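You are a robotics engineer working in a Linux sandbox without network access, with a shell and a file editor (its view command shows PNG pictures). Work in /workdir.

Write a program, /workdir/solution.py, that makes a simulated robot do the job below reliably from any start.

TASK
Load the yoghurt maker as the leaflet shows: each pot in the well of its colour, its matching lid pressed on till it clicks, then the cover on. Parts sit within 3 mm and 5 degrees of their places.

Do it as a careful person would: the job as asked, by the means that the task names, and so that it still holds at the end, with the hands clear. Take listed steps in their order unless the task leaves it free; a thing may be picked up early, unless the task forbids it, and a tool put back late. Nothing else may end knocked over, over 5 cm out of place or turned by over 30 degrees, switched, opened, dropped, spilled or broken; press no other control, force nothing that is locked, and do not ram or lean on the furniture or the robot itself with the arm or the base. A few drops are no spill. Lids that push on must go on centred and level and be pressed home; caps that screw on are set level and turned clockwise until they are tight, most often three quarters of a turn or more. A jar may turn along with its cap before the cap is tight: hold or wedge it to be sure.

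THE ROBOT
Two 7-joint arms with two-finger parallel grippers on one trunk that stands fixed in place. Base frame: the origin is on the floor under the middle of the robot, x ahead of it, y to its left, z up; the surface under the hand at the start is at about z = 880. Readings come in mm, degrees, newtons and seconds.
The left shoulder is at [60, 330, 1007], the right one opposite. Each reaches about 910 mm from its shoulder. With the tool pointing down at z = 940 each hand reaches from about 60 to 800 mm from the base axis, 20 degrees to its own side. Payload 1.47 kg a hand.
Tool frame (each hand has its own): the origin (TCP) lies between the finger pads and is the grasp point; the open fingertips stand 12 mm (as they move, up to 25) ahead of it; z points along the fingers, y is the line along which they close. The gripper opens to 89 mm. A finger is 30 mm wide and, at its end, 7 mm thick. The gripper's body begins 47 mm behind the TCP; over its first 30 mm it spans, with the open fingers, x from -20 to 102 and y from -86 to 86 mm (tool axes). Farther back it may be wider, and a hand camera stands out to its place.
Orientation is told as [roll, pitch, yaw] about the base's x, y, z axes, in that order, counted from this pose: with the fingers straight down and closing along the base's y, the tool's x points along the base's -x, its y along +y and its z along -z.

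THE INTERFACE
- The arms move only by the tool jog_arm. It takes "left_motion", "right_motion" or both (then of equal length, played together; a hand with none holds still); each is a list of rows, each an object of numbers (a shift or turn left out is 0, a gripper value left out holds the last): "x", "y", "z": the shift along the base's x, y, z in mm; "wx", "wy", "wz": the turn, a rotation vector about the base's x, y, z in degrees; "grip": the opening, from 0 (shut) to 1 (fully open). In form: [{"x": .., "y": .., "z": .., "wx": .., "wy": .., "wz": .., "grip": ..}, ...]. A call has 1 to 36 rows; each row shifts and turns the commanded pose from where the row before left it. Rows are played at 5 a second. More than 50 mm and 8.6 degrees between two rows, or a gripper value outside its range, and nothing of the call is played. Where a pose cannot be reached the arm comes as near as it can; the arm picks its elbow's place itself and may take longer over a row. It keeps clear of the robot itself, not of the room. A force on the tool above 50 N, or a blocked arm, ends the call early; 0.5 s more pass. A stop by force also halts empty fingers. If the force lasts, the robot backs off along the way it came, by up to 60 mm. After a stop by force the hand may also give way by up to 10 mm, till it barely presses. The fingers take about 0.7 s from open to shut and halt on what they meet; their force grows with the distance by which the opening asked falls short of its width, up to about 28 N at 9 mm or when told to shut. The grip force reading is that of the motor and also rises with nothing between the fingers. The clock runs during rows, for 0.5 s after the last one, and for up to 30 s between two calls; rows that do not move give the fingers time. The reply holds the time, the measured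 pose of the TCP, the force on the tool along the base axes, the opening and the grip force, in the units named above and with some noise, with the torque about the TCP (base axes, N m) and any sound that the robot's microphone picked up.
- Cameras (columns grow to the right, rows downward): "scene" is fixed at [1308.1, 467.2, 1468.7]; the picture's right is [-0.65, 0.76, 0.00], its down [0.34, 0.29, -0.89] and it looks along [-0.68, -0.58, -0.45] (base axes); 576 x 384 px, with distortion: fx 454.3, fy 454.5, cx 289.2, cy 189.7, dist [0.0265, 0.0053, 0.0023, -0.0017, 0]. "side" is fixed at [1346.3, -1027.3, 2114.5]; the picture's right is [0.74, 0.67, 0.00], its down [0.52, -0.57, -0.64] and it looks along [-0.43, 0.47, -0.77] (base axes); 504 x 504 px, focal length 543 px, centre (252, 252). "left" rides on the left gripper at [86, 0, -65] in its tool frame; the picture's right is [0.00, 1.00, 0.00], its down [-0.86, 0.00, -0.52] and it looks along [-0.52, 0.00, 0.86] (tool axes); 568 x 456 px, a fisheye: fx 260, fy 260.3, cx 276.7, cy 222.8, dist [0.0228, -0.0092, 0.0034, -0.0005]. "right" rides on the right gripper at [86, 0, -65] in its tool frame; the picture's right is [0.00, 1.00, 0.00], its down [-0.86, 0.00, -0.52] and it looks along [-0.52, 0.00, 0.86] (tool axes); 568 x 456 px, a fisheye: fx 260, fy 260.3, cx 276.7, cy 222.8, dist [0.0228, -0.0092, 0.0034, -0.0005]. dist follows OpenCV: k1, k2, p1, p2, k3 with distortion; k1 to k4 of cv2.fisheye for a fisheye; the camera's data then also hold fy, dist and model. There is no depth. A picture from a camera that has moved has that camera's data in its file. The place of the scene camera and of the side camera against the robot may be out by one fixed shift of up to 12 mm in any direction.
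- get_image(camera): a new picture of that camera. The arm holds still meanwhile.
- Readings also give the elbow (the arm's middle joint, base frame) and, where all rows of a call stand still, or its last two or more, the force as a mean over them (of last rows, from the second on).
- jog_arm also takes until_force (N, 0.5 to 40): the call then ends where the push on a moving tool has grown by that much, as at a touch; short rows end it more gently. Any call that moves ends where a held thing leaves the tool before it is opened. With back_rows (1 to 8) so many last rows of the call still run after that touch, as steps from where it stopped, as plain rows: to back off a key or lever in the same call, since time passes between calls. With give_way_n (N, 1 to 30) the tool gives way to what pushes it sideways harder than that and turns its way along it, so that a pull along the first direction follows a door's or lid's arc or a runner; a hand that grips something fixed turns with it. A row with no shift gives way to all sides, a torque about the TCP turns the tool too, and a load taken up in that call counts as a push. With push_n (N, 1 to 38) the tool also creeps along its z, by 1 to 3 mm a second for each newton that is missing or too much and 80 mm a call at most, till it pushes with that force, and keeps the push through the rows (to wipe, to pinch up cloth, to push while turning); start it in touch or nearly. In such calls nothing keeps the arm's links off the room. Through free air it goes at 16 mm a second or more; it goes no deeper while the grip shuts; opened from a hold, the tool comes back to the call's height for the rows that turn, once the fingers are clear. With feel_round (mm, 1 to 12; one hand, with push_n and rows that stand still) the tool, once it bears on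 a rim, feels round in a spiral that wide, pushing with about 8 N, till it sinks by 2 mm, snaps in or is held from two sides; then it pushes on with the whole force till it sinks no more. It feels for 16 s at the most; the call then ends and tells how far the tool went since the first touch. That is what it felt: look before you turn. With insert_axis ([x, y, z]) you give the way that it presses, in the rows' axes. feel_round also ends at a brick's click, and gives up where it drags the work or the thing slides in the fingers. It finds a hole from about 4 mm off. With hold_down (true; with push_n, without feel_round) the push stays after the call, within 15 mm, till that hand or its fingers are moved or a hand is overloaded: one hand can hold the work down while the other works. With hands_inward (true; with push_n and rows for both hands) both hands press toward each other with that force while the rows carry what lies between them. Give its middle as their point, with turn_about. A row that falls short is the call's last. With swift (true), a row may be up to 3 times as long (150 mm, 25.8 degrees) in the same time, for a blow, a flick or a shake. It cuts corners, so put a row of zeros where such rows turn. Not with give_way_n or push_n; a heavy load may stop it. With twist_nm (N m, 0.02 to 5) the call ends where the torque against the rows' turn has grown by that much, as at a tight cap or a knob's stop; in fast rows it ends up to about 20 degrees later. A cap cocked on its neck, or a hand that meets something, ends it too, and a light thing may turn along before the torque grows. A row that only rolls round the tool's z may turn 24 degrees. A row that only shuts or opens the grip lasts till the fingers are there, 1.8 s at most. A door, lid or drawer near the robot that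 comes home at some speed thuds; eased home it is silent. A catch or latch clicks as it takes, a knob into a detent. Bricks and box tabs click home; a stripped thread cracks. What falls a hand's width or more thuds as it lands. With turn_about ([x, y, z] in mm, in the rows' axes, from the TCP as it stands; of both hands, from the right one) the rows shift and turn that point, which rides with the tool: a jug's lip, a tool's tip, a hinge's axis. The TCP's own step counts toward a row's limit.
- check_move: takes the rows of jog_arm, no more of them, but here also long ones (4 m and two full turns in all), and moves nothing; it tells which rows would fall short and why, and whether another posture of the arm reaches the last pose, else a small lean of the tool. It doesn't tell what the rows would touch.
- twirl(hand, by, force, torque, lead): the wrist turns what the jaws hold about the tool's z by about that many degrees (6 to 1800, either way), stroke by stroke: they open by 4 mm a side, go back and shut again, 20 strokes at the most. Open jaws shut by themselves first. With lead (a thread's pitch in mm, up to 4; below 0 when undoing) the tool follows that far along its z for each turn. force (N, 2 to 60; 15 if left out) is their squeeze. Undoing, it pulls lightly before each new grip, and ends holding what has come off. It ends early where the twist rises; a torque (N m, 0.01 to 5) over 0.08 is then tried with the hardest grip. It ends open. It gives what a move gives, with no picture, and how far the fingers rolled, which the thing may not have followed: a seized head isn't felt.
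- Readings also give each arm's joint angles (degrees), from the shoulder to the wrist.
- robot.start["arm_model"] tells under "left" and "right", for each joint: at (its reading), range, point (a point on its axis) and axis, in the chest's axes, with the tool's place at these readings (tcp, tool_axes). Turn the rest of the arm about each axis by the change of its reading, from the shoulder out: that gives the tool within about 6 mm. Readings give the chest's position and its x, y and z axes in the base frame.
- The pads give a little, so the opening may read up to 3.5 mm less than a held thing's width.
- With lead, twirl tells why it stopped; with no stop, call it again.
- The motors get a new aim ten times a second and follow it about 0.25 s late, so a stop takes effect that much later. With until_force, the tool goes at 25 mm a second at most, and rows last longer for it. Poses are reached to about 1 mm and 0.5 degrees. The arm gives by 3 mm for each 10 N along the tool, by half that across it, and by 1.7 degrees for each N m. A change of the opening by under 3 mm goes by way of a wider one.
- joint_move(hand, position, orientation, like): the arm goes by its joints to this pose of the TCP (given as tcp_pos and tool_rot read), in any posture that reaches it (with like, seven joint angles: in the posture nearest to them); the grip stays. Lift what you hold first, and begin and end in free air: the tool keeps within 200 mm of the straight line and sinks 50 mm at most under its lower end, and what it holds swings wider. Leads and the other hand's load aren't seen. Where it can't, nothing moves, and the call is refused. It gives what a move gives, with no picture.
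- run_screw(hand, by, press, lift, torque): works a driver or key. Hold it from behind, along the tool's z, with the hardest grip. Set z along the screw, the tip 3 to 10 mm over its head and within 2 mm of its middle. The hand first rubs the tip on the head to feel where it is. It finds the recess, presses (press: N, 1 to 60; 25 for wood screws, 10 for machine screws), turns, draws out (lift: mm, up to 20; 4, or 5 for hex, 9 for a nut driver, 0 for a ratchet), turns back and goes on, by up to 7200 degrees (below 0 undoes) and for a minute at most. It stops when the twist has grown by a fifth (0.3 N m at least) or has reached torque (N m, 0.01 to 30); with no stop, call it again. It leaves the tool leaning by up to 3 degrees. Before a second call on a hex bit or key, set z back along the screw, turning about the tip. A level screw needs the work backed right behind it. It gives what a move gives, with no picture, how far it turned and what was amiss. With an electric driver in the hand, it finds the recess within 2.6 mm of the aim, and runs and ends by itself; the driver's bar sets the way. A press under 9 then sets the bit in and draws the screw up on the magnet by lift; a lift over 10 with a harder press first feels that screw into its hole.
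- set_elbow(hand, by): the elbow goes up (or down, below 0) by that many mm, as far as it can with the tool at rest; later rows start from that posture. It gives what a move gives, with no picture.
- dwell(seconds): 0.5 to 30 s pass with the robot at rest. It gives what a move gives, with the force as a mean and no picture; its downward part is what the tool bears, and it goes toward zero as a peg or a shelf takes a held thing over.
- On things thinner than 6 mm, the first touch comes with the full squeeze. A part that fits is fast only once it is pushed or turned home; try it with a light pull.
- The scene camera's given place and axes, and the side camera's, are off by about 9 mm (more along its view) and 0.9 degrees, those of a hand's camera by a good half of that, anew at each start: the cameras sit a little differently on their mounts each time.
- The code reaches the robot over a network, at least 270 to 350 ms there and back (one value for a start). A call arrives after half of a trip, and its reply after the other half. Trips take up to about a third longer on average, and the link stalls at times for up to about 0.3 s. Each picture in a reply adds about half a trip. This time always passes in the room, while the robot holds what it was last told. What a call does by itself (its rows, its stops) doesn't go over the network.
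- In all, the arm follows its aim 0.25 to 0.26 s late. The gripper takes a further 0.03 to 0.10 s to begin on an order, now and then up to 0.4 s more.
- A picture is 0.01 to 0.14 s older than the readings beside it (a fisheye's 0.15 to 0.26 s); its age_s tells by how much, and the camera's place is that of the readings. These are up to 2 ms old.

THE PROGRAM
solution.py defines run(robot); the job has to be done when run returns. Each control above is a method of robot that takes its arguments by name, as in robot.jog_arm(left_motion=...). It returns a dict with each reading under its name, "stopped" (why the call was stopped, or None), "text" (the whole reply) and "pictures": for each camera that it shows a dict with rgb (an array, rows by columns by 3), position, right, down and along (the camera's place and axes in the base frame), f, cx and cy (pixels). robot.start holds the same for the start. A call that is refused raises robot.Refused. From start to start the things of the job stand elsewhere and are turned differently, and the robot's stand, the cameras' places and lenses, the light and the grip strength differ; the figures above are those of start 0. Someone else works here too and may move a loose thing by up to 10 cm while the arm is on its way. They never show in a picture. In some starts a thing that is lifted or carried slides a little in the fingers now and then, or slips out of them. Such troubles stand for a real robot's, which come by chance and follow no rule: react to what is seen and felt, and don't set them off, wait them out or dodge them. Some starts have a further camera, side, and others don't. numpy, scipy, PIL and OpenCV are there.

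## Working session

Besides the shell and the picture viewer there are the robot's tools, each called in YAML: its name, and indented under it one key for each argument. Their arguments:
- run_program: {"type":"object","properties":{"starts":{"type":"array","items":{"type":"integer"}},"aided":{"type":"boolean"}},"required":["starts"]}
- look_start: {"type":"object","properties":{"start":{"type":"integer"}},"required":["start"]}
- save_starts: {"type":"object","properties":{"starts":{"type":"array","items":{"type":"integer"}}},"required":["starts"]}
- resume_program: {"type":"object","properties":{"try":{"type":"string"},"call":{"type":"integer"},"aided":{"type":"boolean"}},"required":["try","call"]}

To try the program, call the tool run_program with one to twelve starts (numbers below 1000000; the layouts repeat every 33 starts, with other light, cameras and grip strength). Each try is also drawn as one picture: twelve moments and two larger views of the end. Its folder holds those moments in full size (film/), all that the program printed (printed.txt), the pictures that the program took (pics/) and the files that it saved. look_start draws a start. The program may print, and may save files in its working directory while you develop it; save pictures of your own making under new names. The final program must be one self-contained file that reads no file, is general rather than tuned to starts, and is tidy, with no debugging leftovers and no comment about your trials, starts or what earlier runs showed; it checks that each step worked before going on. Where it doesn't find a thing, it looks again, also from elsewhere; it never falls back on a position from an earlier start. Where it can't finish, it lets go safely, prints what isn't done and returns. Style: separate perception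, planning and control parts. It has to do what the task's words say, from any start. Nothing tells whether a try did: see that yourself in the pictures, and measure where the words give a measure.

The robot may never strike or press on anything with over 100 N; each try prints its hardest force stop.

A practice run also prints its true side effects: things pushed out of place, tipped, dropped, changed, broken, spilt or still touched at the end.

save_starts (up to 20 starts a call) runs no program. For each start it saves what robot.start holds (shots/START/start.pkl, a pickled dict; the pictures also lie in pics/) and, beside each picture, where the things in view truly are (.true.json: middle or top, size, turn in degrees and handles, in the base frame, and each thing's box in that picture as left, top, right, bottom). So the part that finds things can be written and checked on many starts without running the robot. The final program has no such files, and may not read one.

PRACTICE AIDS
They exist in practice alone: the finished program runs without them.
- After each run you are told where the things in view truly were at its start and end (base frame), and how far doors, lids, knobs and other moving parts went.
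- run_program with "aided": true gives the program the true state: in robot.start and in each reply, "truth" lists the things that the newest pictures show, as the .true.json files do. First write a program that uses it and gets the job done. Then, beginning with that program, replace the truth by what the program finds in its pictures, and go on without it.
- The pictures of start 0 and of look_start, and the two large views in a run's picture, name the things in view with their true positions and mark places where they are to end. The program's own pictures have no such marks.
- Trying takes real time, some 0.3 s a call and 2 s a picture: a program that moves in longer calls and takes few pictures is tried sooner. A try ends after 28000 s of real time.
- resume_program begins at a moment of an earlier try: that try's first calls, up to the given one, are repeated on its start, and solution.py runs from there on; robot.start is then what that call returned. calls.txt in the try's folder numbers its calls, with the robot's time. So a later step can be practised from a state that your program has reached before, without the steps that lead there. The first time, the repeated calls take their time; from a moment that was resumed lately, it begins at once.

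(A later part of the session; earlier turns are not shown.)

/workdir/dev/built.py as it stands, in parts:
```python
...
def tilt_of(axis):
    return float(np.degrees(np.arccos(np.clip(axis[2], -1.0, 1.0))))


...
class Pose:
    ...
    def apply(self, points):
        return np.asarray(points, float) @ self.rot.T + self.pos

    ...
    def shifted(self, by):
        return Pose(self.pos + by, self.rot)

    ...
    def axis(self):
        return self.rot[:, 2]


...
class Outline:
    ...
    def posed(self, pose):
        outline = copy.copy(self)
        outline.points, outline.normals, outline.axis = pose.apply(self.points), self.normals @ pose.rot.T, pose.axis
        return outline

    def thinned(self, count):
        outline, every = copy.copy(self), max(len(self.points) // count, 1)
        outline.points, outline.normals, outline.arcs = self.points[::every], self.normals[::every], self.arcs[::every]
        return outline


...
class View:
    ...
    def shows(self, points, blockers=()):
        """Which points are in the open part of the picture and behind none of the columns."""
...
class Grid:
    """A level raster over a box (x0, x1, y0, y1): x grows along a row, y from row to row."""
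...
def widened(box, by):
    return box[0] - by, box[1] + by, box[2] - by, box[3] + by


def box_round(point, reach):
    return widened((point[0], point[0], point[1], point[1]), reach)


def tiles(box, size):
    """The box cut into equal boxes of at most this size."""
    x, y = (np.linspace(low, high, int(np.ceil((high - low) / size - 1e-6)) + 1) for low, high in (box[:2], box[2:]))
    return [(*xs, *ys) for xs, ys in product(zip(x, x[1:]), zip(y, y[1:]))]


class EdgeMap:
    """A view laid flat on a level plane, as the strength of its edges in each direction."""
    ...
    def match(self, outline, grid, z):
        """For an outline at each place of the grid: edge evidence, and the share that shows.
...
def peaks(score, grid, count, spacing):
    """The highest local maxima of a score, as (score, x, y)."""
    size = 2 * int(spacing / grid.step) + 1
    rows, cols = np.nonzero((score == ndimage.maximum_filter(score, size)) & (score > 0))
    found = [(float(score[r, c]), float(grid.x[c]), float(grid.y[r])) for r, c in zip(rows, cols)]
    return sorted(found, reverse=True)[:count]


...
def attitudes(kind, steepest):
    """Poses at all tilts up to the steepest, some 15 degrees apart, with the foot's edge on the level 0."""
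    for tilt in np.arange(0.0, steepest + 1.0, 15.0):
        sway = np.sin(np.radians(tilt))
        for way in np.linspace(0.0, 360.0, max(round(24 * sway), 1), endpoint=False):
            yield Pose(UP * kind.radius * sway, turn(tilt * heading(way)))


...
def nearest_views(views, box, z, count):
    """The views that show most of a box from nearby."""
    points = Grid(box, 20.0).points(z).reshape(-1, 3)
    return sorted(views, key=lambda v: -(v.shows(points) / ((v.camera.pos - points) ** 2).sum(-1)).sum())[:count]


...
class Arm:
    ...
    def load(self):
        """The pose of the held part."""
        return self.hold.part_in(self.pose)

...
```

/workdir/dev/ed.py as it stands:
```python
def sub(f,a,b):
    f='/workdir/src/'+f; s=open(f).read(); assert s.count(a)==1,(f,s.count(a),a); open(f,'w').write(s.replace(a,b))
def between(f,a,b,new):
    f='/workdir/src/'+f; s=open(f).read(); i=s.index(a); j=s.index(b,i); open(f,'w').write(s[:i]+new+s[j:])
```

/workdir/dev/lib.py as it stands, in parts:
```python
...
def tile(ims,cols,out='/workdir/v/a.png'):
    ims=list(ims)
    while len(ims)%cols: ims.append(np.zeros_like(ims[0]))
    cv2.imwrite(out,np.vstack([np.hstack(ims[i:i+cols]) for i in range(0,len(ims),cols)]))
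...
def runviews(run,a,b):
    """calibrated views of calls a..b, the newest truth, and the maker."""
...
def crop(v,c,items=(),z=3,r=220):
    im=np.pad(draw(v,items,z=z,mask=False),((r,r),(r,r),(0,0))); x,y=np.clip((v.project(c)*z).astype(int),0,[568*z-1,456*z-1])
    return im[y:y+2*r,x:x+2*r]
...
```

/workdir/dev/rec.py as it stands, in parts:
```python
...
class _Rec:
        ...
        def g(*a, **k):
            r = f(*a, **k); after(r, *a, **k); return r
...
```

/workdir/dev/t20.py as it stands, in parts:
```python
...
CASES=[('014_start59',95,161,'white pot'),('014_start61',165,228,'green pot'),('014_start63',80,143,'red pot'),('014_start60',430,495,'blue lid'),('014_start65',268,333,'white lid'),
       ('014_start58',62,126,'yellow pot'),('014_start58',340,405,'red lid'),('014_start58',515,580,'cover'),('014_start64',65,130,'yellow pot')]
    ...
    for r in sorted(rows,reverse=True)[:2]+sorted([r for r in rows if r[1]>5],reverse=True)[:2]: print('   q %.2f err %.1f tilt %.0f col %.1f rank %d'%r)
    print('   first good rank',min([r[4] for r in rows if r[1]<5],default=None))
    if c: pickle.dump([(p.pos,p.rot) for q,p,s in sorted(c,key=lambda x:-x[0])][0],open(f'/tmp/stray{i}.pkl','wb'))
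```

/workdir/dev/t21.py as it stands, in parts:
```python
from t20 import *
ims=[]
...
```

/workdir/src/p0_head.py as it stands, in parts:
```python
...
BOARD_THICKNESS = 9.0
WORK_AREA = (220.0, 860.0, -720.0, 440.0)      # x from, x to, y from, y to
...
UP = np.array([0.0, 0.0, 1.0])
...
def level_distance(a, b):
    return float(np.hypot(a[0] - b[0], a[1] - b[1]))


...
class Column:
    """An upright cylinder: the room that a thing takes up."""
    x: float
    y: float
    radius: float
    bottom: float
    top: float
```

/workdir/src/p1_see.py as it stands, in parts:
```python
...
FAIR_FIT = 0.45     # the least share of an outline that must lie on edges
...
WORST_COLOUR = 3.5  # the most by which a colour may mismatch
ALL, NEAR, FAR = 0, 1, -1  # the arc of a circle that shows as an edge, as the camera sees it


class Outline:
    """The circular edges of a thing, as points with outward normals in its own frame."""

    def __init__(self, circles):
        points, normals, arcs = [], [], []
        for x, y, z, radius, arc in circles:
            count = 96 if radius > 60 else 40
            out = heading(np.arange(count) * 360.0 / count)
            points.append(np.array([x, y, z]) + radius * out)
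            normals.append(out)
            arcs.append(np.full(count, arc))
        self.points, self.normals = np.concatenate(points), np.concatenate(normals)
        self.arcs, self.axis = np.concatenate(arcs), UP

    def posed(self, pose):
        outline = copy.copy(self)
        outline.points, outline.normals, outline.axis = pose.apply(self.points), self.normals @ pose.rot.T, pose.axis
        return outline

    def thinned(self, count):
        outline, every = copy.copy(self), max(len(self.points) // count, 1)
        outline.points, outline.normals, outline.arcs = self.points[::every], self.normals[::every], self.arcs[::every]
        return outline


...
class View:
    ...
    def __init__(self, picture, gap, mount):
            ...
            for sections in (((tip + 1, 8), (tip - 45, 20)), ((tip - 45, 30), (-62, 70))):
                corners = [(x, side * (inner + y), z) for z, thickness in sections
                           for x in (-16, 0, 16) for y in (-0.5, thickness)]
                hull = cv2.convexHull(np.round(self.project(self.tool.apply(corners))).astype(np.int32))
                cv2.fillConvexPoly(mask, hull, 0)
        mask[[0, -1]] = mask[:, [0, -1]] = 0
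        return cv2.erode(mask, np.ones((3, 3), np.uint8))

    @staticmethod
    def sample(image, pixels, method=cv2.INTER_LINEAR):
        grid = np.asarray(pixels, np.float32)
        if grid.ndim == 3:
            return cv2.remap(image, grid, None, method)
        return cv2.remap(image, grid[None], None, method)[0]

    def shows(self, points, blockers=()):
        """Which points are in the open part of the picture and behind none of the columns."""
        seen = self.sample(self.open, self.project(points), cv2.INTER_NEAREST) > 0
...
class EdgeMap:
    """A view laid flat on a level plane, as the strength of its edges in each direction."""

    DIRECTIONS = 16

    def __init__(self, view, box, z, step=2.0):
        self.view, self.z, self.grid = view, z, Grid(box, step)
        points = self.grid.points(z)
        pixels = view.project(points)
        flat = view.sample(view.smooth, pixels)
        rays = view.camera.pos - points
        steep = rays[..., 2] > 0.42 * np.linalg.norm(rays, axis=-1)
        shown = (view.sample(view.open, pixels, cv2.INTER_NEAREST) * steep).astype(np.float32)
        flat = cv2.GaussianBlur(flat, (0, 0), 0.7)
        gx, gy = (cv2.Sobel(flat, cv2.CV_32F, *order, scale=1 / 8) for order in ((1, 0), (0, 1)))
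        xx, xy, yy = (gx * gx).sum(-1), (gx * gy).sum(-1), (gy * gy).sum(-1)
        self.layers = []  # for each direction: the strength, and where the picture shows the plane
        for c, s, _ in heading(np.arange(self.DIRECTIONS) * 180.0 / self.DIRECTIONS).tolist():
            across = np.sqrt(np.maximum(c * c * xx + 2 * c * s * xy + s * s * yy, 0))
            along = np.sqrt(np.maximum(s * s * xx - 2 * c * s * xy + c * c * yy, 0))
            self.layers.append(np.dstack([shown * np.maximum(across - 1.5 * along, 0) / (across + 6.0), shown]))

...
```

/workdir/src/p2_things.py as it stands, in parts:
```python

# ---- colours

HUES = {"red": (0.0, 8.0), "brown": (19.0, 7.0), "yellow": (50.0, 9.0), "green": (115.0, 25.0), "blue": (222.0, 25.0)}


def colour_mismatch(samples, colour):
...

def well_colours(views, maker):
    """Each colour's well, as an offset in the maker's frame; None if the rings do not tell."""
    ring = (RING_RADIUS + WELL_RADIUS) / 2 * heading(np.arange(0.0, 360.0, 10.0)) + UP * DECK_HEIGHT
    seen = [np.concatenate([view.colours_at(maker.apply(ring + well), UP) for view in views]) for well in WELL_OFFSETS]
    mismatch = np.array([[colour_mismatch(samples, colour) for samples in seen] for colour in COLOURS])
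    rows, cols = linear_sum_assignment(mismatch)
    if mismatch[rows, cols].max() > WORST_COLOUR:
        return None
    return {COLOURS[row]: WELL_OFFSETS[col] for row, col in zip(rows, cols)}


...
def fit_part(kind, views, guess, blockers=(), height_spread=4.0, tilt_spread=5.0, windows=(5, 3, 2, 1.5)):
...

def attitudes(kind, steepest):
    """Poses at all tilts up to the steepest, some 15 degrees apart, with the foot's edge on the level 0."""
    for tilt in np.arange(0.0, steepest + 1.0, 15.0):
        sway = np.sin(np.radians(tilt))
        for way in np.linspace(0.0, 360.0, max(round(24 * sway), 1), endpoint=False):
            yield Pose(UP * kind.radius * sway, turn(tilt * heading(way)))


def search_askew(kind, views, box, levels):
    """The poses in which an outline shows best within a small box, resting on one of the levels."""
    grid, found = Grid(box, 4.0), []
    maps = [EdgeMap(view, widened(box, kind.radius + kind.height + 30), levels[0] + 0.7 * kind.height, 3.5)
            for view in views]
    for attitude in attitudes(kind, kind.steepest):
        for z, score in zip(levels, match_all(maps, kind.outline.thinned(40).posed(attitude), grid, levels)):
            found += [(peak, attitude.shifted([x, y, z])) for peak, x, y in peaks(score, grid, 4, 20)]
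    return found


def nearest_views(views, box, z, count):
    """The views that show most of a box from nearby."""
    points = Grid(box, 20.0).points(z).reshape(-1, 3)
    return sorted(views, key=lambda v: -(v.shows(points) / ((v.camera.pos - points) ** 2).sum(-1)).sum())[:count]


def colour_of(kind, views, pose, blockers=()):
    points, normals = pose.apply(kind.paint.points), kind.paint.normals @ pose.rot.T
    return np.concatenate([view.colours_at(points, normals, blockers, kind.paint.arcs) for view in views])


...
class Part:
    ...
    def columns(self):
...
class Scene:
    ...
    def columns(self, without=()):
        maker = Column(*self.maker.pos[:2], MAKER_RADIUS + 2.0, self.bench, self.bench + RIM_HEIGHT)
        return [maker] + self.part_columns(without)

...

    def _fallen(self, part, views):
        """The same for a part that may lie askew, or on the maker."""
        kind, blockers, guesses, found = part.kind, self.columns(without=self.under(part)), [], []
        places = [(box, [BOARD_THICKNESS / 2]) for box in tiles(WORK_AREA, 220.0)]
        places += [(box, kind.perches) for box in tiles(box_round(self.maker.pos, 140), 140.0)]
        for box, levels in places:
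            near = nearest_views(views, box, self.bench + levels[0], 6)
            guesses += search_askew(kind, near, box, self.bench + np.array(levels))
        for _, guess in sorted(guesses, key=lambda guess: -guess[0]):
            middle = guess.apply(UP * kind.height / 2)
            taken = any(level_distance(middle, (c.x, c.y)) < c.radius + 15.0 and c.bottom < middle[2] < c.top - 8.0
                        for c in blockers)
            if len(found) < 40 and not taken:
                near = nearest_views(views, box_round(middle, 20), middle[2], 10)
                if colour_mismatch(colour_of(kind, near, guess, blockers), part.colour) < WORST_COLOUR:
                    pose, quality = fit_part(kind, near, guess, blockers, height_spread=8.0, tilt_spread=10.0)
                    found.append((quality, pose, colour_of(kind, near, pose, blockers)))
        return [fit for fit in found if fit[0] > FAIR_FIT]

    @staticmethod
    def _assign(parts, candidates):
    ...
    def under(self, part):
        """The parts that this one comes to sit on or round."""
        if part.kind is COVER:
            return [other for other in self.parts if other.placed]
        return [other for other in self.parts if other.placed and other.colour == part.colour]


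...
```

View /workdir/v/a.png

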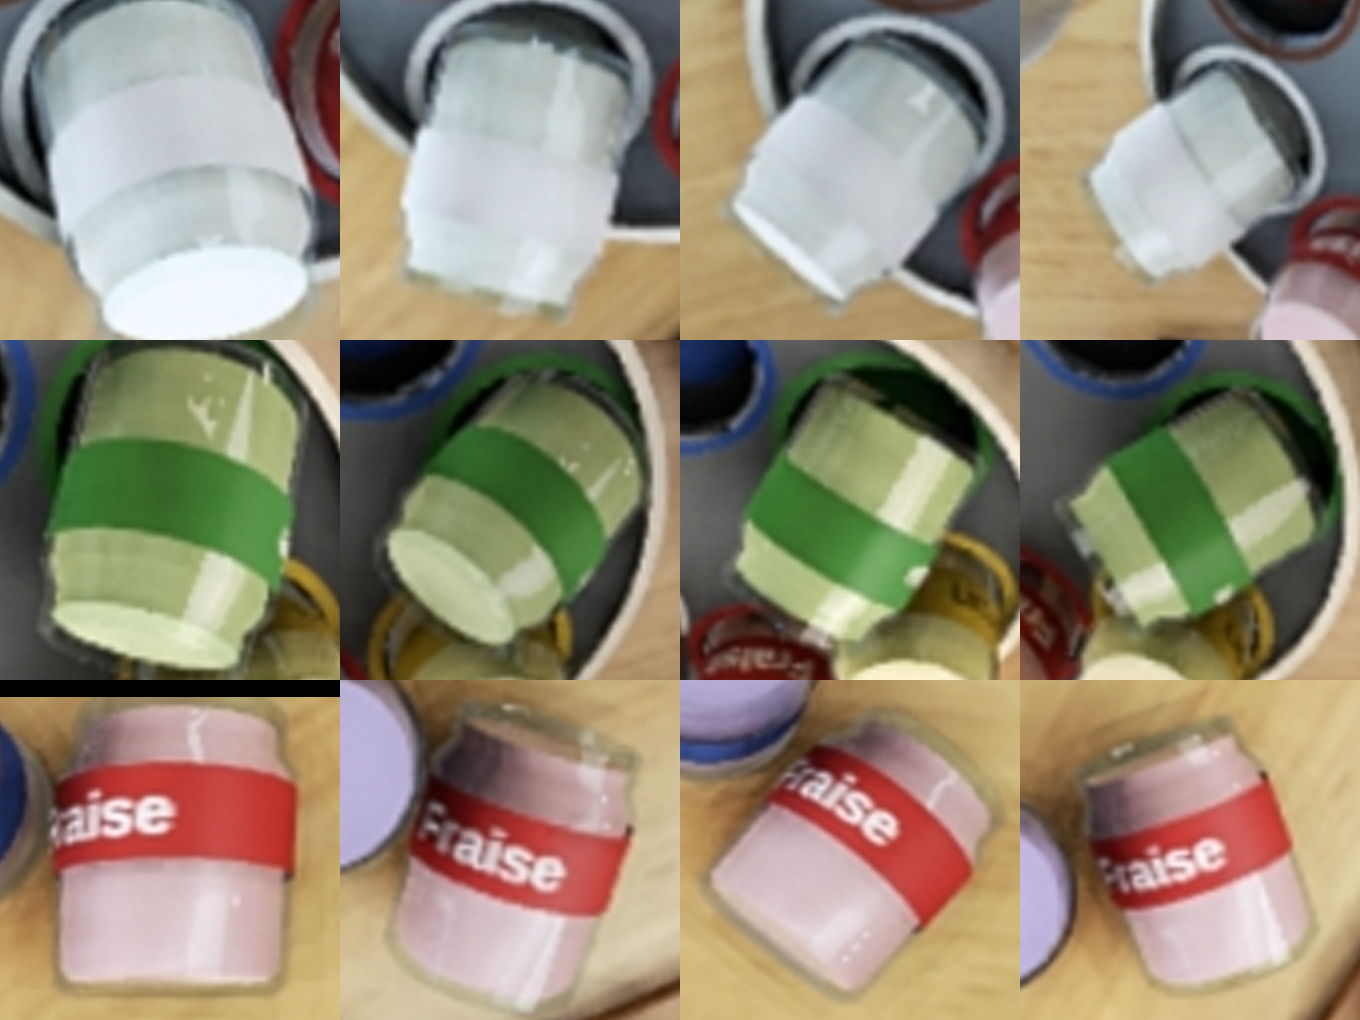

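```bash
cd /workdir/dev; sed -i 's/^from t20 import \*/from t20 import *\nimport replay as _rp/' t21.py; OMP_NUM_THREADS=1 timeout 550 python3 t21.py 2>&1 | tail -14 | sed 's/np.float64//g' | cut -c1-250
```

```text
white pot [(0.69, 0, 47, (0.8)), (0.69, 15, 47, (0.8)), (0.69, 30, 47, (0.8)), (0.27, 300, 50, (5.5)), (0.27, 195, 47, (4.1)), (0.27, 225, 44, (1.7)), (0.26, 180, 48, (1.7)), (0.26, 270, 44, (2.8))]
  top [(0.44, 90, 125), (0.43, 75, 125), (0.41, 90, 128), (0.38, 75, 122), (0.38, 90, 128), (0.38, 90, 133)]
  true [(30, 0.31, 3, 3), (327, 0.24, 13, 3), (363, 0.24, 13, 10), (514, 0.22, 18, 9)]
green pot [(0.73, 0, 54, (0.3)), (0.73, 15, 54, (0.3)), (0.73, 30, 54, (0.3)), (0.29, 180, 51, (4.2)), (0.27, 240, 51, (5.6)), (0.26, 195, 55, (1.6)), (0.25, 105, 56, (5.2)), (0.23, 330, 53, (2.5))]
  top [(0.43, 90, 106), (0.42, 90, 110), (0.41, 90, 107), (0.4, 90, 105), (0.37, 90, 94), (0.37, 90, 119)]
  true [(9, 0.35, 6, 4), (19, 0.33, 10, 5), (58, 0.3, 15, 7), (78, 0.29, 25, 7)]
red pot [(0.66, 225, 91, (0.9)), (0.66, 240, 91, (0.9)), (0.34, 60, 91, (2.2)), (0.32, 45, 89, (3.2)), (0.31, 210, 94, (5.5)), (0.27, 150, 91, (7.4)), (0.26, 135, 93, (2.4)), (0.25, 255, 88, (0.8))]
  top [(0.53, 60, 188), (0.45, 60, 199), (0.45, 90, 96), (0.44, 90, 112), (0.44, 0, 183), (0.42, 90, 97)]
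  true []
```

```bash
cd /workdir/dev; cat > t22.py <<'E'
from t20 import *
import replay as _rp
def match_all(maps,outline,grid,levels,least):
    total=weight=0.
    for m in maps:
        e,s=np.stack([m.match(outline,grid,z) for z in levels],1); c=np.clip((s-.3)/.5,0,1); total=total+e*c; weight=weight+c
    return total/np.maximum(weight,least),weight
for i in map(int,sys.argv[1:]):
    run,a,b,name=CASES[i]; V,T,M=runviews(run,a,b); P=S.Pose(*pickle.load(open(f'stray{i}.pkl','rb'))); c=P.apply([0,0,36]); K=S.POT
    places = [(box, [4.5]) for box in S.tiles(S.WORK_AREA, 220.0)] if i==2 else [(box, [24.]) for box in S.tiles(S.box_round(M.pos, 140), 140.0)]
    box,lv=[(box,lv) for box,lv in places if box[0]<P.pos[0]<box[1] and box[2]<P.pos[1]<box[3]][0]
    for es,gs,nv,least,lv in ((3.5,4,6,1.5,lv),(3.5,4,8,4,lv),(2.5,4,8,4,lv),(2,3,8,4,lv),(2.5,4,8,4,[lv[0]*(i<2)+1e-3])):
        t0=time.time(); L=M.pos[2]+np.array(lv); grid=S.Grid(box,gs); g=[]
        maps=[S.EdgeMap(v,S.widened(box,130),L[0]+50,es) for v in S.nearest_views(V,box,L[0],nv)]
        for at in S.attitudes(K,90):
            sc,w=match_all(maps,K.outline.thinned(40).posed(at),grid,L,least)
            g+=[(pk,at.shifted([x,y,L[0]]),w[0][np.searchsorted(grid.y,y),np.searchsorted(grid.x,x)]) for pk,x,y in S.peaks(sc[0],grid,10,20)]
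        g.sort(key=lambda x:-x[0])
        print(name,es,gs,nv,least,lv,f'{time.time()-t0:.0f}s top',[(round(s,2),round(S.tilt_of(p.axis)),round(float(w),1)) for s,p,w in g[:2]],'true',[(k,round(s,2),round(float(w),1)) for k,(s,p,w) in enumerate(g) if np.linalg.norm(p.apply([0,0,36])-c)<10 and p.axis@P.axis>.9][:2])
E
OMP_NUM_THREADS=1 timeout 550 python3 t22.py 0 1 2 2>&1 | tail -16 | sed 's/np.float64//g' | cut -c1-250
```

```text
white pot 3.5 4 6 1.5 [24.0] 1s top [(0.43, 90, 5.1), (0.43, 75, 5.0)] true [(15, 0.31, 6.0), (125, 0.25, 6.0)]
white pot 3.5 4 8 4 [24.0] 2s top [(0.4, 90, 7.1), (0.37, 75, 7.0)] true [(9, 0.29, 8.0), (90, 0.24, 8.0)]
white pot 2.5 4 8 4 [24.0] 2s top [(0.39, 90, 7.1), (0.34, 90, 6.9)] true [(6, 0.3, 8.0), (95, 0.23, 8.0)]
white pot 2 3 8 4 [24.0] 3s top [(0.39, 90, 7.1), (0.35, 90, 6.9)] true [(5, 0.31, 8.0), (77, 0.23, 8.0)]
white pot 2.5 4 8 4 [24.001] 2s top [(0.39, 90, 7.1), (0.34, 90, 6.9)] true [(6, 0.3, 8.0), (95, 0.23, 8.0)]
green pot 3.5 4 6 1.5 [24.0] 1s top [(0.43, 90, 5.0), (0.41, 90, 5.0)] true [(3, 0.35, 6.0), (10, 0.33, 6.0)]
green pot 3.5 4 8 4 [24.0] 2s top [(0.42, 90, 7.0), (0.39, 90, 7.0)] true [(3, 0.36, 8.0), (4, 0.33, 8.0)]
green pot 2.5 4 8 4 [24.0] 2s top [(0.41, 90, 7.0), (0.38, 90, 7.0)] true [(3, 0.36, 8.0), (4, 0.33, 8.0)]
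green pot 2 3 8 4 [24.0] 3s top [(0.41, 90, 7.0), (0.39, 60, 8.0)] true [(1, 0.39, 8.0), (4, 0.32, 8.0)]
green pot 2.5 4 8 4 [24.001] 2s top [(0.41, 90, 7.0), (0.38, 90, 7.0)] true [(3, 0.36, 8.0), (4, 0.33, 8.0)]
red pot 3.5 4 6 1.5 [4.5] 2s top [(0.53, 60, 5.0), (0.45, 90, 6.0)] true []
red pot 3.5 4 8 4 [4.5] 3s top [(0.46, 90, 7.0), (0.45, 90, 7.0)] true []
red pot 2.5 4 8 4 [4.5] 3s top [(0.45, 90, 7.0), (0.43, 90, 7.0)] true []
red pot 2 3 8 4 [4.5] 5s top [(0.43, 90, 7.0), (0.41, 90, 7.0)] true [(41, 0.27, 5.8)]
red pot 2.5 4 8 4 [0.001] 3s top [(0.45, 90, 7.0), (0.44, 90, 7.0)] true [(43, 0.29, 6.0), (58, 0.28, 5.7)]
```

```bash
cd /workdir/dev; python3 - <<'E'
from ed import *
between('p2_things.py','\n\n# ---- colours','def well_colours','''

''')
sub('p1_see.py','''class Outline:''','''def colour_misses(image, colour):
    """How unlike a named colour each pixel is; up to about 1.5 for a match."""
    hue, saturation, value = cv2.split(cv2.cvtColor(image, cv2.COLOR_RGB2HSV))
    if not colour:
        return np.zeros_like(hue)
    if colour == "white":
        return saturation / 0.1 + np.maximum(90.0 - value, 0.0) / 15.0
    centre, width = HUES[colour]
    off_hue = np.abs((hue - centre + 180.0) % 360.0 - 180.0) / width
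    return off_hue + np.maximum(0.28 - saturation, 0.0) / 0.05 + np.maximum(40.0 - value, 0.0) / 6.0


def colour_mismatch(samples, colour):
    """The same for samples of one surface, of which print or glare may have paled many."""
    if len(samples) < 10:
        return 2.5
    return float(np.quantile(colour_misses(samples[None], colour), 0.5 if colour == "white" else 0.3))


class Outline:''')
sub('p1_see.py','''ALL, NEAR, FAR =''','''HUES = {"red": (0.0, 8.0), "brown": (19.0, 7.0), "yellow": (50.0, 9.0),
        "green": (115.0, 25.0), "blue": (222.0, 25.0)}  # middle, spread
ALL, NEAR, FAR =''')
sub('p1_see.py','''    """A view laid flat on a level plane, as the strength of its edges in each direction."""''','''    """A view laid flat on a level plane, as the strength of its edges in each direction.

    With a colour, only the edges near that colour count.
    """''')
sub('p1_see.py','def __init__(self, view, box, z, step=2.0):','def __init__(self, view, box, z, step=2.0, colour=""):')
sub('p1_see.py','''        gx, gy = (cv2.Sobel(flat''','''        counted = shown * ndimage.maximum_filter(colour_misses(flat, colour) < 1.3, int(24.0 / step))
        gx, gy = (cv2.Sobel(flat''')
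sub('p1_see.py','np.dstack([shown * np.maximum(across','np.dstack([counted * np.maximum(across')
between('p2_things.py','def search_askew','def nearest_views','''def search_askew(part, views, box, levels):
    """The poses in which a part shows best within a small box, resting on one of the levels."""
    kind, grid, found = part.kind, Grid(box, 4.0), []
    wide = widened(box, kind.radius + kind.height + 30.0)
    maps = [EdgeMap(view, wide, levels[0] + 0.7 * kind.height, 2.5, part.colour) for view in views]
    for attitude in attitudes(kind):
        for z, score in zip(levels, match_all(maps, kind.outline.thinned(40).posed(attitude), grid, levels)):
            found += [(peak, attitude.shifted([x, y, z])) for peak, x, y in peaks(score, grid, 4, 20)]
    return found


''')
sub('p2_things.py','def attitudes(kind, steepest):','def attitudes(kind):')
sub('p2_things.py','np.arange(0.0, steepest + 1.0, 15.0)','np.arange(0.0, kind.steepest + 1.0, 15.0)')
sub('p2_things.py','search_askew(kind, near, box','search_askew(part, near, box')
sub('p2_things.py','self.bench + levels[0], 6)','self.bench + levels[0], 7)')
sub('p2_things.py','len(found) < 40','len(found) < 120')
E
sed -i "s/print('   first good rank'/print('   best false at',[c[r[4]][1].pos for r in sorted([r for r in rows if r[1]>5],reverse=True)[:1]],'first good rank'/" t20.py
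rm /tmp/o*.txt; OMP_NUM_THREADS=1 timeout 560 python3 -u t20.py 0 1 7 > /tmp/o1.txt 2>&1 & sleep 3; OMP_NUM_THREADS=1 timeout 560 python3 -u t20.py 2 6 8 > /tmp/o2.txt 2>&1; wait; cat /tmp/o?.txt | uniq
```

```text
014_start59 white pot 30 true [612.0, -314.0, 947.0] 47 114s
   q 0.69 err 1.3 tilt 47 col 0.6 rank 62
   q 0.67 err 514.2 tilt 44 col 1.2 rank 22
   q 0.52 err 423.2 tilt 61 col 1.5 rank 4
   best false at [array([ 321.3, -719.4,  902.7])] first good rank 62
014_start61 green pot 31 true [612.0, -171.0, 946.0] 54 102s
   q 0.39 err 66.7 tilt 55 col 3.2 rank 0
   q 0.34 err 23.3 tilt 75 col 0.8 rank 50
   q 0.39 err 66.7 tilt 55 col 3.2 rank 0
   q 0.34 err 23.3 tilt 75 col 0.8 rank 50
   best false at [array([577.9, -85.6, 903.5])] first good rank 81
014_start58 cover 29 true [612.0, -192.0, 971.0] 0 51s
   q 0.80 err 1.7 tilt 0 col 0.0 rank 3
   q 0.80 err 1.7 tilt 0 col 0.0 rank 0
   q 0.42 err 554.4 tilt 29 col 0.0 rank 5
   q 0.40 err 613.8 tilt 29 col 0.0 rank 10
   best false at [array([780.6, 327.3, 938.2])] first good rank 0
014_start63 red pot 30 true [407.0, -13.0, 908.0] 90 111s
   q 0.66 err 1.1 tilt 91 col 0.3 rank 33
   q 0.62 err 2.4 tilt 93 col 0.3 rank 30
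   q 0.41 err 394.0 tilt 41 col 0.2 rank 55
   q 0.40 err 407.1 tilt 53 col 0.1 rank 17
   best false at [array([ 644.5, -298.2,  900.2])] first good rank 30
014_start58 red lid 30 true [672.0, -232.0, 975.0] 0 57s
   q 0.92 err 1.4 tilt 1 col 0.4 rank 0
   q 0.92 err 1.4 tilt 1 col 0.4 rank 2
   q 0.46 err 29.8 tilt 10 col 0.4 rank 57
   q 0.42 err 21.0 tilt 48 col 0.4 rank 23
   best false at [array([ 670.8, -226.9,  937.4])] first good rank 0
014_start64 yellow pot 31 true [643.0, -225.0, 960.0] 0 120s
   q 0.87 err 1.6 tilt 0 col 0.5 rank 13
   q 0.87 err 1.6 tilt 0 col 0.5 rank 7
   q 0.72 err 5.5 tilt 6 col 0.2 rank 66
   q 0.60 err 6.7 tilt 7 col 0.2 rank 63
   best false at [array([ 642.9, -232.4,  927.9])] first good rank 0
```

```bash
cd /workdir/dev; python3 - <<'E'
from ed import *
between('p2_things.py','    def _fallen(','    @staticmethod\n    def _assign','''    def _fallen(self, part, views):
        """The same for a part that may lie askew, or on the maker."""
        kind, blockers, guesses, found = part.kind, self.columns(without=self.under(part)), [], []
        places = [(box, [BOARD_THICKNESS / 2]) for box in tiles(WORK_AREA, 220.0)]
        places += [(box, kind.perches) for box in tiles(box_round(self.maker.pos, 140), 140.0)]
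        for box, levels in places:
            near = nearest_views(views, box, self.bench + levels[0], 7)
            guesses += search_askew(part, near, box, self.bench + np.array(levels))
        for _, guess in sorted(guesses, key=lambda guess: -guess[0])[:1500]:
            middle = guess.apply(UP * kind.height / 2)
            if len(found) >= 60 or any(column.contains(middle) for column in blockers):
                continue
            near = nearest_views(views, box_round(middle, 20), middle[2], 10)
            samples = colour_of(kind, near, guess, blockers)
            if len(samples) > 150 and np.median(colour_misses(samples[None], part.colour)) < 1.6:
                pose, quality = fit_part(kind, near, guess, blockers, height_spread=8.0, tilt_spread=10.0)
                found.append((quality, pose, colour_of(kind, near, pose, blockers)))
        return [fit for fit in found if fit[0] > FAIR_FIT + 0.05]

''')
sub('p0_head.py','''    bottom: float
    top: float
''','''    bottom: float
    top: float

    def contains(self, point):
        return level_distance(point, (self.x, self.y)) < self.radius + 10.0 and self.bottom < point[2] < self.top - 8.0
''')
sub('p1_see.py','int(24.0 / step)','int(34.0 / step)')
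E
rm /tmp/o*.txt; OMP_NUM_THREADS=1 timeout 560 python3 -u t20.py 0 1 4 > /tmp/o1.txt 2>&1 & sleep 3; OMP_NUM_THREADS=1 timeout 560 python3 -u t20.py 2 3 5 > /tmp/o2.txt 2>&1; wait; cat /tmp/o?.txt | uniq
```

```text
014_start59 white pot 30 true [612.0, -314.0, 947.0] 47 132s
   q 0.69 err 1.3 tilt 47 col 0.6 rank 53
   q 0.67 err 514.2 tilt 44 col 1.2 rank 12
   q 0.52 err 423.2 tilt 61 col 1.5 rank 2
   best false at [array([ 321.3, -719.4,  902.7])] first good rank 53
014_start61 green pot 31 true [612.0, -171.0, 946.0] 54 124s
   q 0.75 err 1.3 tilt 54 col 0.2 rank 38
   q 0.73 err 1.4 tilt 54 col 0.2 rank 7
   q 0.38 err 21.0 tilt 52 col 0.2 rank 50
   q 0.33 err 15.9 tilt 31 col 0.3 rank 13
   best false at [array([ 600.1, -190. ,  908.4])] first good rank 7
014_start65 white lid 30 true [601.0, -240.0, 932.0] 180 59s
   q 0.80 err 3.0 tilt 5 col 1.1 rank 2
   q 0.80 err 2.9 tilt 5 col 1.1 rank 22
   q 0.66 err 5.8 tilt 4 col 1.0 rank 41
   q 0.66 err 8.3 tilt 6 col 1.1 rank 51
   best false at [array([ 600.1, -238.1,  929. ])] first good rank 1
014_start63 red pot 30 true [407.0, -13.0, 908.0] 90 131s
   q 0.66 err 1.1 tilt 91 col 0.3 rank 21
   q 0.62 err 2.4 tilt 93 col 0.3 rank 18
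   q 0.39 err 409.5 tilt 51 col 0.2 rank 4
   q 0.38 err 401.9 tilt 48 col 0.2 rank 16
   best false at [array([ 702.7, -331.5,  899.4])] first good rank 18
014_start60 blue lid 31 true [632.0, -179.0, 932.0] 0 54s
   q 0.86 err 1.3 tilt 1 col 0.0 rank 9
   q 0.86 err 1.1 tilt 0 col 0.0 rank 3
   q 0.46 err 5.7 tilt 14 col 0.0 rank 55
   q 0.46 err 7.3 tilt 13 col 0.0 rank 5
   best false at [array([ 635.8, -180.7,  929.3])] first good rank 0
014_start58 yellow pot 30 true [677.0, -160.0, 940.0] 0 126s
   q 0.84 err 2.6 tilt 1 col 0.3 rank 11
   q 0.83 err 2.1 tilt 0 col 0.3 rank 3
   q 0.66 err 5.9 tilt 8 col 0.3 rank 5
   q 0.54 err 10.3 tilt 12 col 0.3 rank 31
   best false at [array([ 684.7, -164.7,  908.5])] first good rank 0
```

```bash
cd /workdir/dev; cat > t23.py <<'E'
from t20 import *
run,a,b,name=CASES[0]; V,T,M=runviews(run,a,b); c=np.array([321.,-719,925]); near=S.nearest_views(V,S.box_round(c,20),c[2],10)
print([int(v.shows(c[None])[0]) for v in near])
tile([crop(v,c,z=3,r=150) for v in near[:4]],4)
E
OMP_NUM_THREADS=1 timeout 250 python3 t23.py
```

```text
[1, 1, 1, 1, 1, 0, 0, 1, 0, 0]
```

View /workdir/v/a.png

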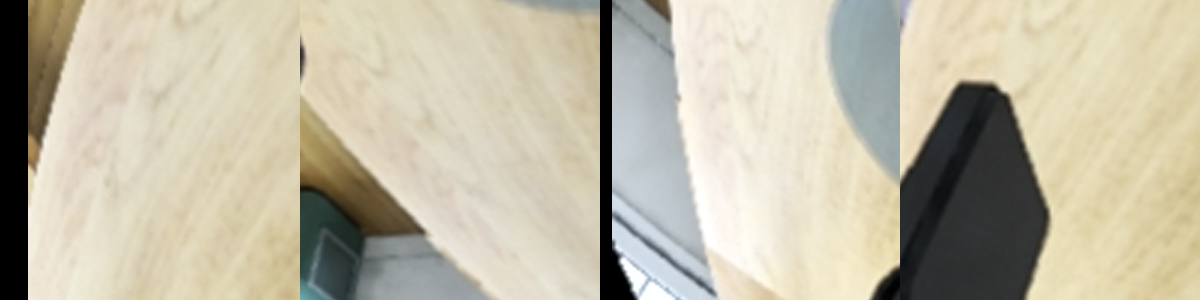

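```bash
cd /workdir/dev; cat mock.py | cut -c1-220
```

```text
"""Kinematic mock with true perception: checks reach, joint stops and clearance of whole plans."""
import sys,time,os; sys.path.insert(0,'/workdir/dev')
from lib import *
from ik import Chain
from t_plan import world,FL
class Mock:
    class Refused(Exception): pass
    def __init__(s,n):
        d,T=load(n); s.T=T; s.d=d; s.C={h:Chain(d['arm_model'][h],np.array(d['chest position'])) for h in ('left','right')}
        s.q={h:np.radians(d[h+'_joint angles']) for h in s.C}; s.gap={h:88.9 for h in s.C}; s.cmd={h:s.C[h].fk(s.q[h])[:2] for h in s.C}
        s.start=dict(s.reply(),**{k:d[k] for k in ('arm_model','chest position','chest axes')}); s.calls=0; s.rows=0; s.worst={}; s.job=None; s.elb=0
        s.obst=[(n,t) for n,t in T.items() if 'yoghurt' not in n and 'pot lid' not in n and 'size' in t]
    def reply(s,stopped=None,**k):
        r=dict(stopped=stopped,text='',clock=0,**k)
        for h in s.C:
            p,R,P,_=s.C[h].fk(s.q[h]); r[h+'_tcp_pos']=p; r[h+'_tool_rot']=Rot.from_matrix(R@S.FINGERS_DOWN).as_euler('xyz',degrees=True)
            r[h+'_joint angles']=np.degrees(s.q[h]); r[h+'_finger_gap']=s.gap[h]; r[h+'_wrist_force']=[0,0,0]
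        return r
    def note(s,k,v,what=''):
        if k not in s.worst or v<s.worst[k][0]: s.worst[k]=(round(float(v)),what,s.calls)
    def set_elbow(s,hand,by):
        s.calls+=1; s.elb+=1; s.q[hand]=s.C[hand].elbow_up(s.q[hand]); return s.reply()
    def jog_arm(s,until_force=None,**k):
        h='left' if 'left_motion' in k else 'right'; s.calls+=1; C=s.C[h]; arm=s.job.arms[h]; rows=k[h+'_motion']; assert 1<=len(rows)<=36
        for r in rows:
            d=np.array([r.get(a,0) for a in 'xyz']); w=np.array([r.get('w'+a,0) for a in 'xyz']); assert np.linalg.norm(d)<=50 and np.linalg.norm(w)<=8.6,(d,w); s.rows+=1
            if 'grip' in r: s.gap[h]=r['grip']*88.9 if r['grip'] else s.part.kind.grip_width
            p,R=s.cmd[h]
            for _ in range(2): p=p+d/2; R=S.turn(w/2)@R; s.q[h]=C.step(s.q[h],p,R)
            s.cmd[h]=p,R; fp,fR,P,_=C.fk(s.q[h]); tool=S.Pose(fp,fR)
            m=np.degrees(np.minimum(s.q[h]-C.lim[:,0],C.lim[:,1]-s.q[h])); s.note('joint',m.min(),f'{h[0]}J{m.argmin()+1}'); s.note('miss',-np.linalg.norm(fp-p)); s.note('elbow z',P[3][2])
            pts=arm.hold.points(True) if arm.hold else S.gripper_points(s.gap[h],S.fingertip_lead(s.gap[h])); pts=tool.apply(pts)
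            for n,t in s.obst:
                l=np.abs((pts-t['centre'])@S.turn([0,0,t.get('yaw',0)]))-np.array(t['size'])/2; s.note('thing',np.linalg.norm(np.maximum(l,0),axis=1).min(),n)
            if s.job.scene and np.linalg.norm(d[:2])>3: s.note('travel',s.job.planner.room([s.part] if arm.hold or until_force else []).clearance(pts),str(s.part))
            if until_force and arm.hold:
                foot=arm.hold.part_in(tool).pos; sc=s.job.scene
                inside=S.level_distance(foot,sc.maker.pos)<100; floor=sc.goal(s.part).pos[2] if inside else 880
                if foot[2]<floor:
                    s.cmd[h]=p+[0,0,floor-foot[2]],R; s.q[h]=C.step(s.q[h],*s.cmd[h]); return s.reply('touch',**(dict(heard=['snap']) if inside and until_force>10 else {}))
        return s.reply()
def simulate(n):
    M=Mock(n); c,wells,P,T=world(n); M.part=None; out=[]
    class V:
        def __init__(s,pic=None,gap=0,mount=None,tool=None): s.tool=tool; s.picture=None; s.gap=0
        def mounted(s,m): return s
    S.View=V; S.Arm.look=lambda a:V(tool=a.pose); mk=S.Pose(c)
    S.search_maker=lambda *a:mk; S.calibrate=lambda *a:(np.zeros(6),mk,1.); S.well_colours=lambda *a:{k:w-c for k,w in wells.items()}
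    def find(sc,views):
        for p in sc.parts:
            if p.pose is None: p.pose=P[p.kind,p.colour or None]
        sc.spots=S.Grid(S.HANDOVER_AREA,10).points(880).reshape(-1,3); b=T.get('board'); sc.bare_reach=np.clip(np.min([p.pose.pos[0] for p in sc.parts if p.pose.pos[2]>885]+[600])-50-sc.spots[:,0],0,100)
    S.Scene.find_parts=find; S.Scene.find_maker=S.Scene.track_maker=lambda *a,**k:True
    S.Scene.sight=lambda sc,part,v,e:e; S.print=lambda *a:None; S.sight_in_hand=lambda k,v,e:e
    def choose(pl,part,*a):
        m=CH(pl,part,*a); M.part=part; pit=round(S.yaw_and_lean(m.hold.tool.rot)[1][1])
        if m.spot or pit or m.cost>3 or m.hand=='left': out.append(f"{part.kind.name[0]}{part.colour[:3]}{'>' if m.spot else ':'}{m.hand[0]}{pit or ''}({m.cost:.1f})")
        return m
    S.Planner.choose=choose
    job=M.job=S.Job(M)
    try: job.run(); res='done'
    except (S.GiveUp,S.Trouble) as e: res='FAIL '+str(e)
    print(n,res,M.calls,'calls',M.elb,'elbow',M.rows,'rows',' '.join(f'{k}={v[0]}{"/"+v[1] if v[1] else ""}@{v[2]}' for k,v in M.worst.items()),*(out if os.environ.get('V') else []),flush=True)
CH=S.Planner.choose
if __name__=='__main__':
    for n in map(int,sys.argv[1:]): simulate(n)
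```

```bash
cd /workdir; ls; ls src dev; wc -l src/*.py; cat src/p0_head.py
```

```text
dev
pics
runs
shots
solution.py
src
start0
v
dev:
base.py
built.py
c0.pkl
calib007.pkl
collect.py
ed.py
faults.py
geo.py
ik.py
job_survey.py
land.py
lib.py
mk.sh
mock.py
mont.py
moved.py
rec.py
replay.py
show.py
slips.py
stray0.pkl
stray1.pkl
stray2.pkl
t10.py
t11.py
t12.py
t13.py
t14.py
t15.py
t16.py
t17.py
t18.py
t19.py
t2.py
t20.py
t21.py
t22.py
t23.py
t3.py
t4.py
t5.py
t6.py
t7.py
t8.py
t9.py
t_calib.py
t_plan.py

src:
p0_head.py
p1_see.py
p2_things.py
p3_plan.py
p4_move.py
p5_job.py
  126 src/p0_head.py
  379 src/p1_see.py
  312 src/p2_things.py
  271 src/p3_plan.py
  142 src/p4_move.py
  264 src/p5_job.py
 1494 total
"""Load a yoghurt maker: six pots into their wells, six lids pressed on, then the cover.

Lengths are in mm, angles in degrees, forces in N; poses are in the robot's base frame.
"""
import copy
from contextlib import suppress
from dataclasses import astuple, dataclass, field, replace
from itertools import product

import cv2
import numpy as np
from scipy import ndimage
from scipy.optimize import least_squares, linear_sum_assignment
from scipy.spatial import ConvexHull
from scipy.spatial.transform import Rotation

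# ======================================================================================
# The things and the robot
# ======================================================================================

LEAFLET_GROUPS = (("yellow", "red", "white"), ("brown", "blue", "green"))
COLOURS = LEAFLET_GROUPS[0] + LEAFLET_GROUPS[1]

BENCH_GUESS = 880.0
BOARD_THICKNESS = 9.0
WORK_AREA = (220.0, 860.0, -720.0, 440.0)      # x from, x to, y from, y to
MAKER_AREA = (350.0, 780.0, -520.0, 100.0)
HANDOVER_AREA = (300.0, 460.0, -170.0, 170.0)  # both hands reach here with the fingers straight down

# The maker; heights count from the bench.
MAKER_RADIUS, RIM_INNER_RADIUS, RIM_HEIGHT = 112.0, 106.7, 50.0
DECK_HEIGHT, WELL_FLOOR_HEIGHT = 44.0, 24.0
WELL_CIRCLE, RING_RADIUS, WELL_RADIUS = 72.0, 35.3, 30.0
LID_SEAT = 61.0  # from a pot's foot to the lower edge of its closed lid

UP = np.array([0.0, 0.0, 1.0])
FINGERS_DOWN = np.diag([-1.0, 1.0, -1.0])
FULL_OPENING = 88.9


def turn(vector):
    """Rotation matrix of a rotation vector in degrees."""
    return Rotation.from_rotvec(np.array(vector, float), degrees=True).as_matrix()


def turn_vector(matrix):
    return Rotation.from_matrix(matrix).as_rotvec(degrees=True)


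def heading(angle):
    """Level unit vector(s) at an angle from the base's x."""
    a = np.radians(angle)
    return np.stack([np.cos(a), np.sin(a), np.zeros_like(a)], -1)


def bearing(vector):
    return float(np.degrees(np.arctan2(vector[1], vector[0])))


def level_distance(a, b):
    return float(np.hypot(a[0] - b[0], a[1] - b[1]))


def tilt_of(axis):
    return float(np.degrees(np.arccos(np.clip(axis[2], -1.0, 1.0))))


def tilt_to(axis):
    """The smallest rotation that takes the vertical to an axis."""
    hinge = np.cross(UP, axis)
    return turn(hinge / max(np.linalg.norm(hinge), 1e-9) * tilt_of(axis))


def fingertip_lead(gap):
    """How far the fingertips stand ahead of the TCP: the fingers swing on 55 mm links."""
    return float(np.sqrt(55.0 ** 2 - (gap / 2 - 9.0) ** 2) - 30.0)


@dataclass
class Pose:
    pos: np.ndarray
    rot: np.ndarray = field(default_factory=lambda: np.eye(3))

    def apply(self, points):
        return np.asarray(points, float) @ self.rot.T + self.pos

    def __mul__(self, other):
        return Pose(self.apply(other.pos), self.rot @ other.rot)

    def inverse(self):
        return Pose(-self.pos @ self.rot, self.rot.T)

    def shifted(self, by):
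        return Pose(self.pos + by, self.rot)

    def raised(self, by):
        return self.shifted(UP * by)

    def at_height(self, z):
        return self.raised(z - self.pos[2])

    def is_near(self, other, distance, angle):
        return (np.linalg.norm(self.pos - other.pos) < distance
                and np.linalg.norm(turn_vector(self.rot @ other.rot.T)) < angle)

    @property
    def axis(self):
        return self.rot[:, 2]


def spun(yaw):
    return Pose(np.zeros(3), turn(UP * yaw))


@dataclass(frozen=True)
class Column:
    """An upright cylinder: the room that a thing takes up."""
    x: float
    y: float
    radius: float
    bottom: float
    top: float

    def contains(self, point):
        return level_distance(point, (self.x, self.y)) < self.radius + 10.0 and self.bottom < point[2] < self.top - 8.0
```

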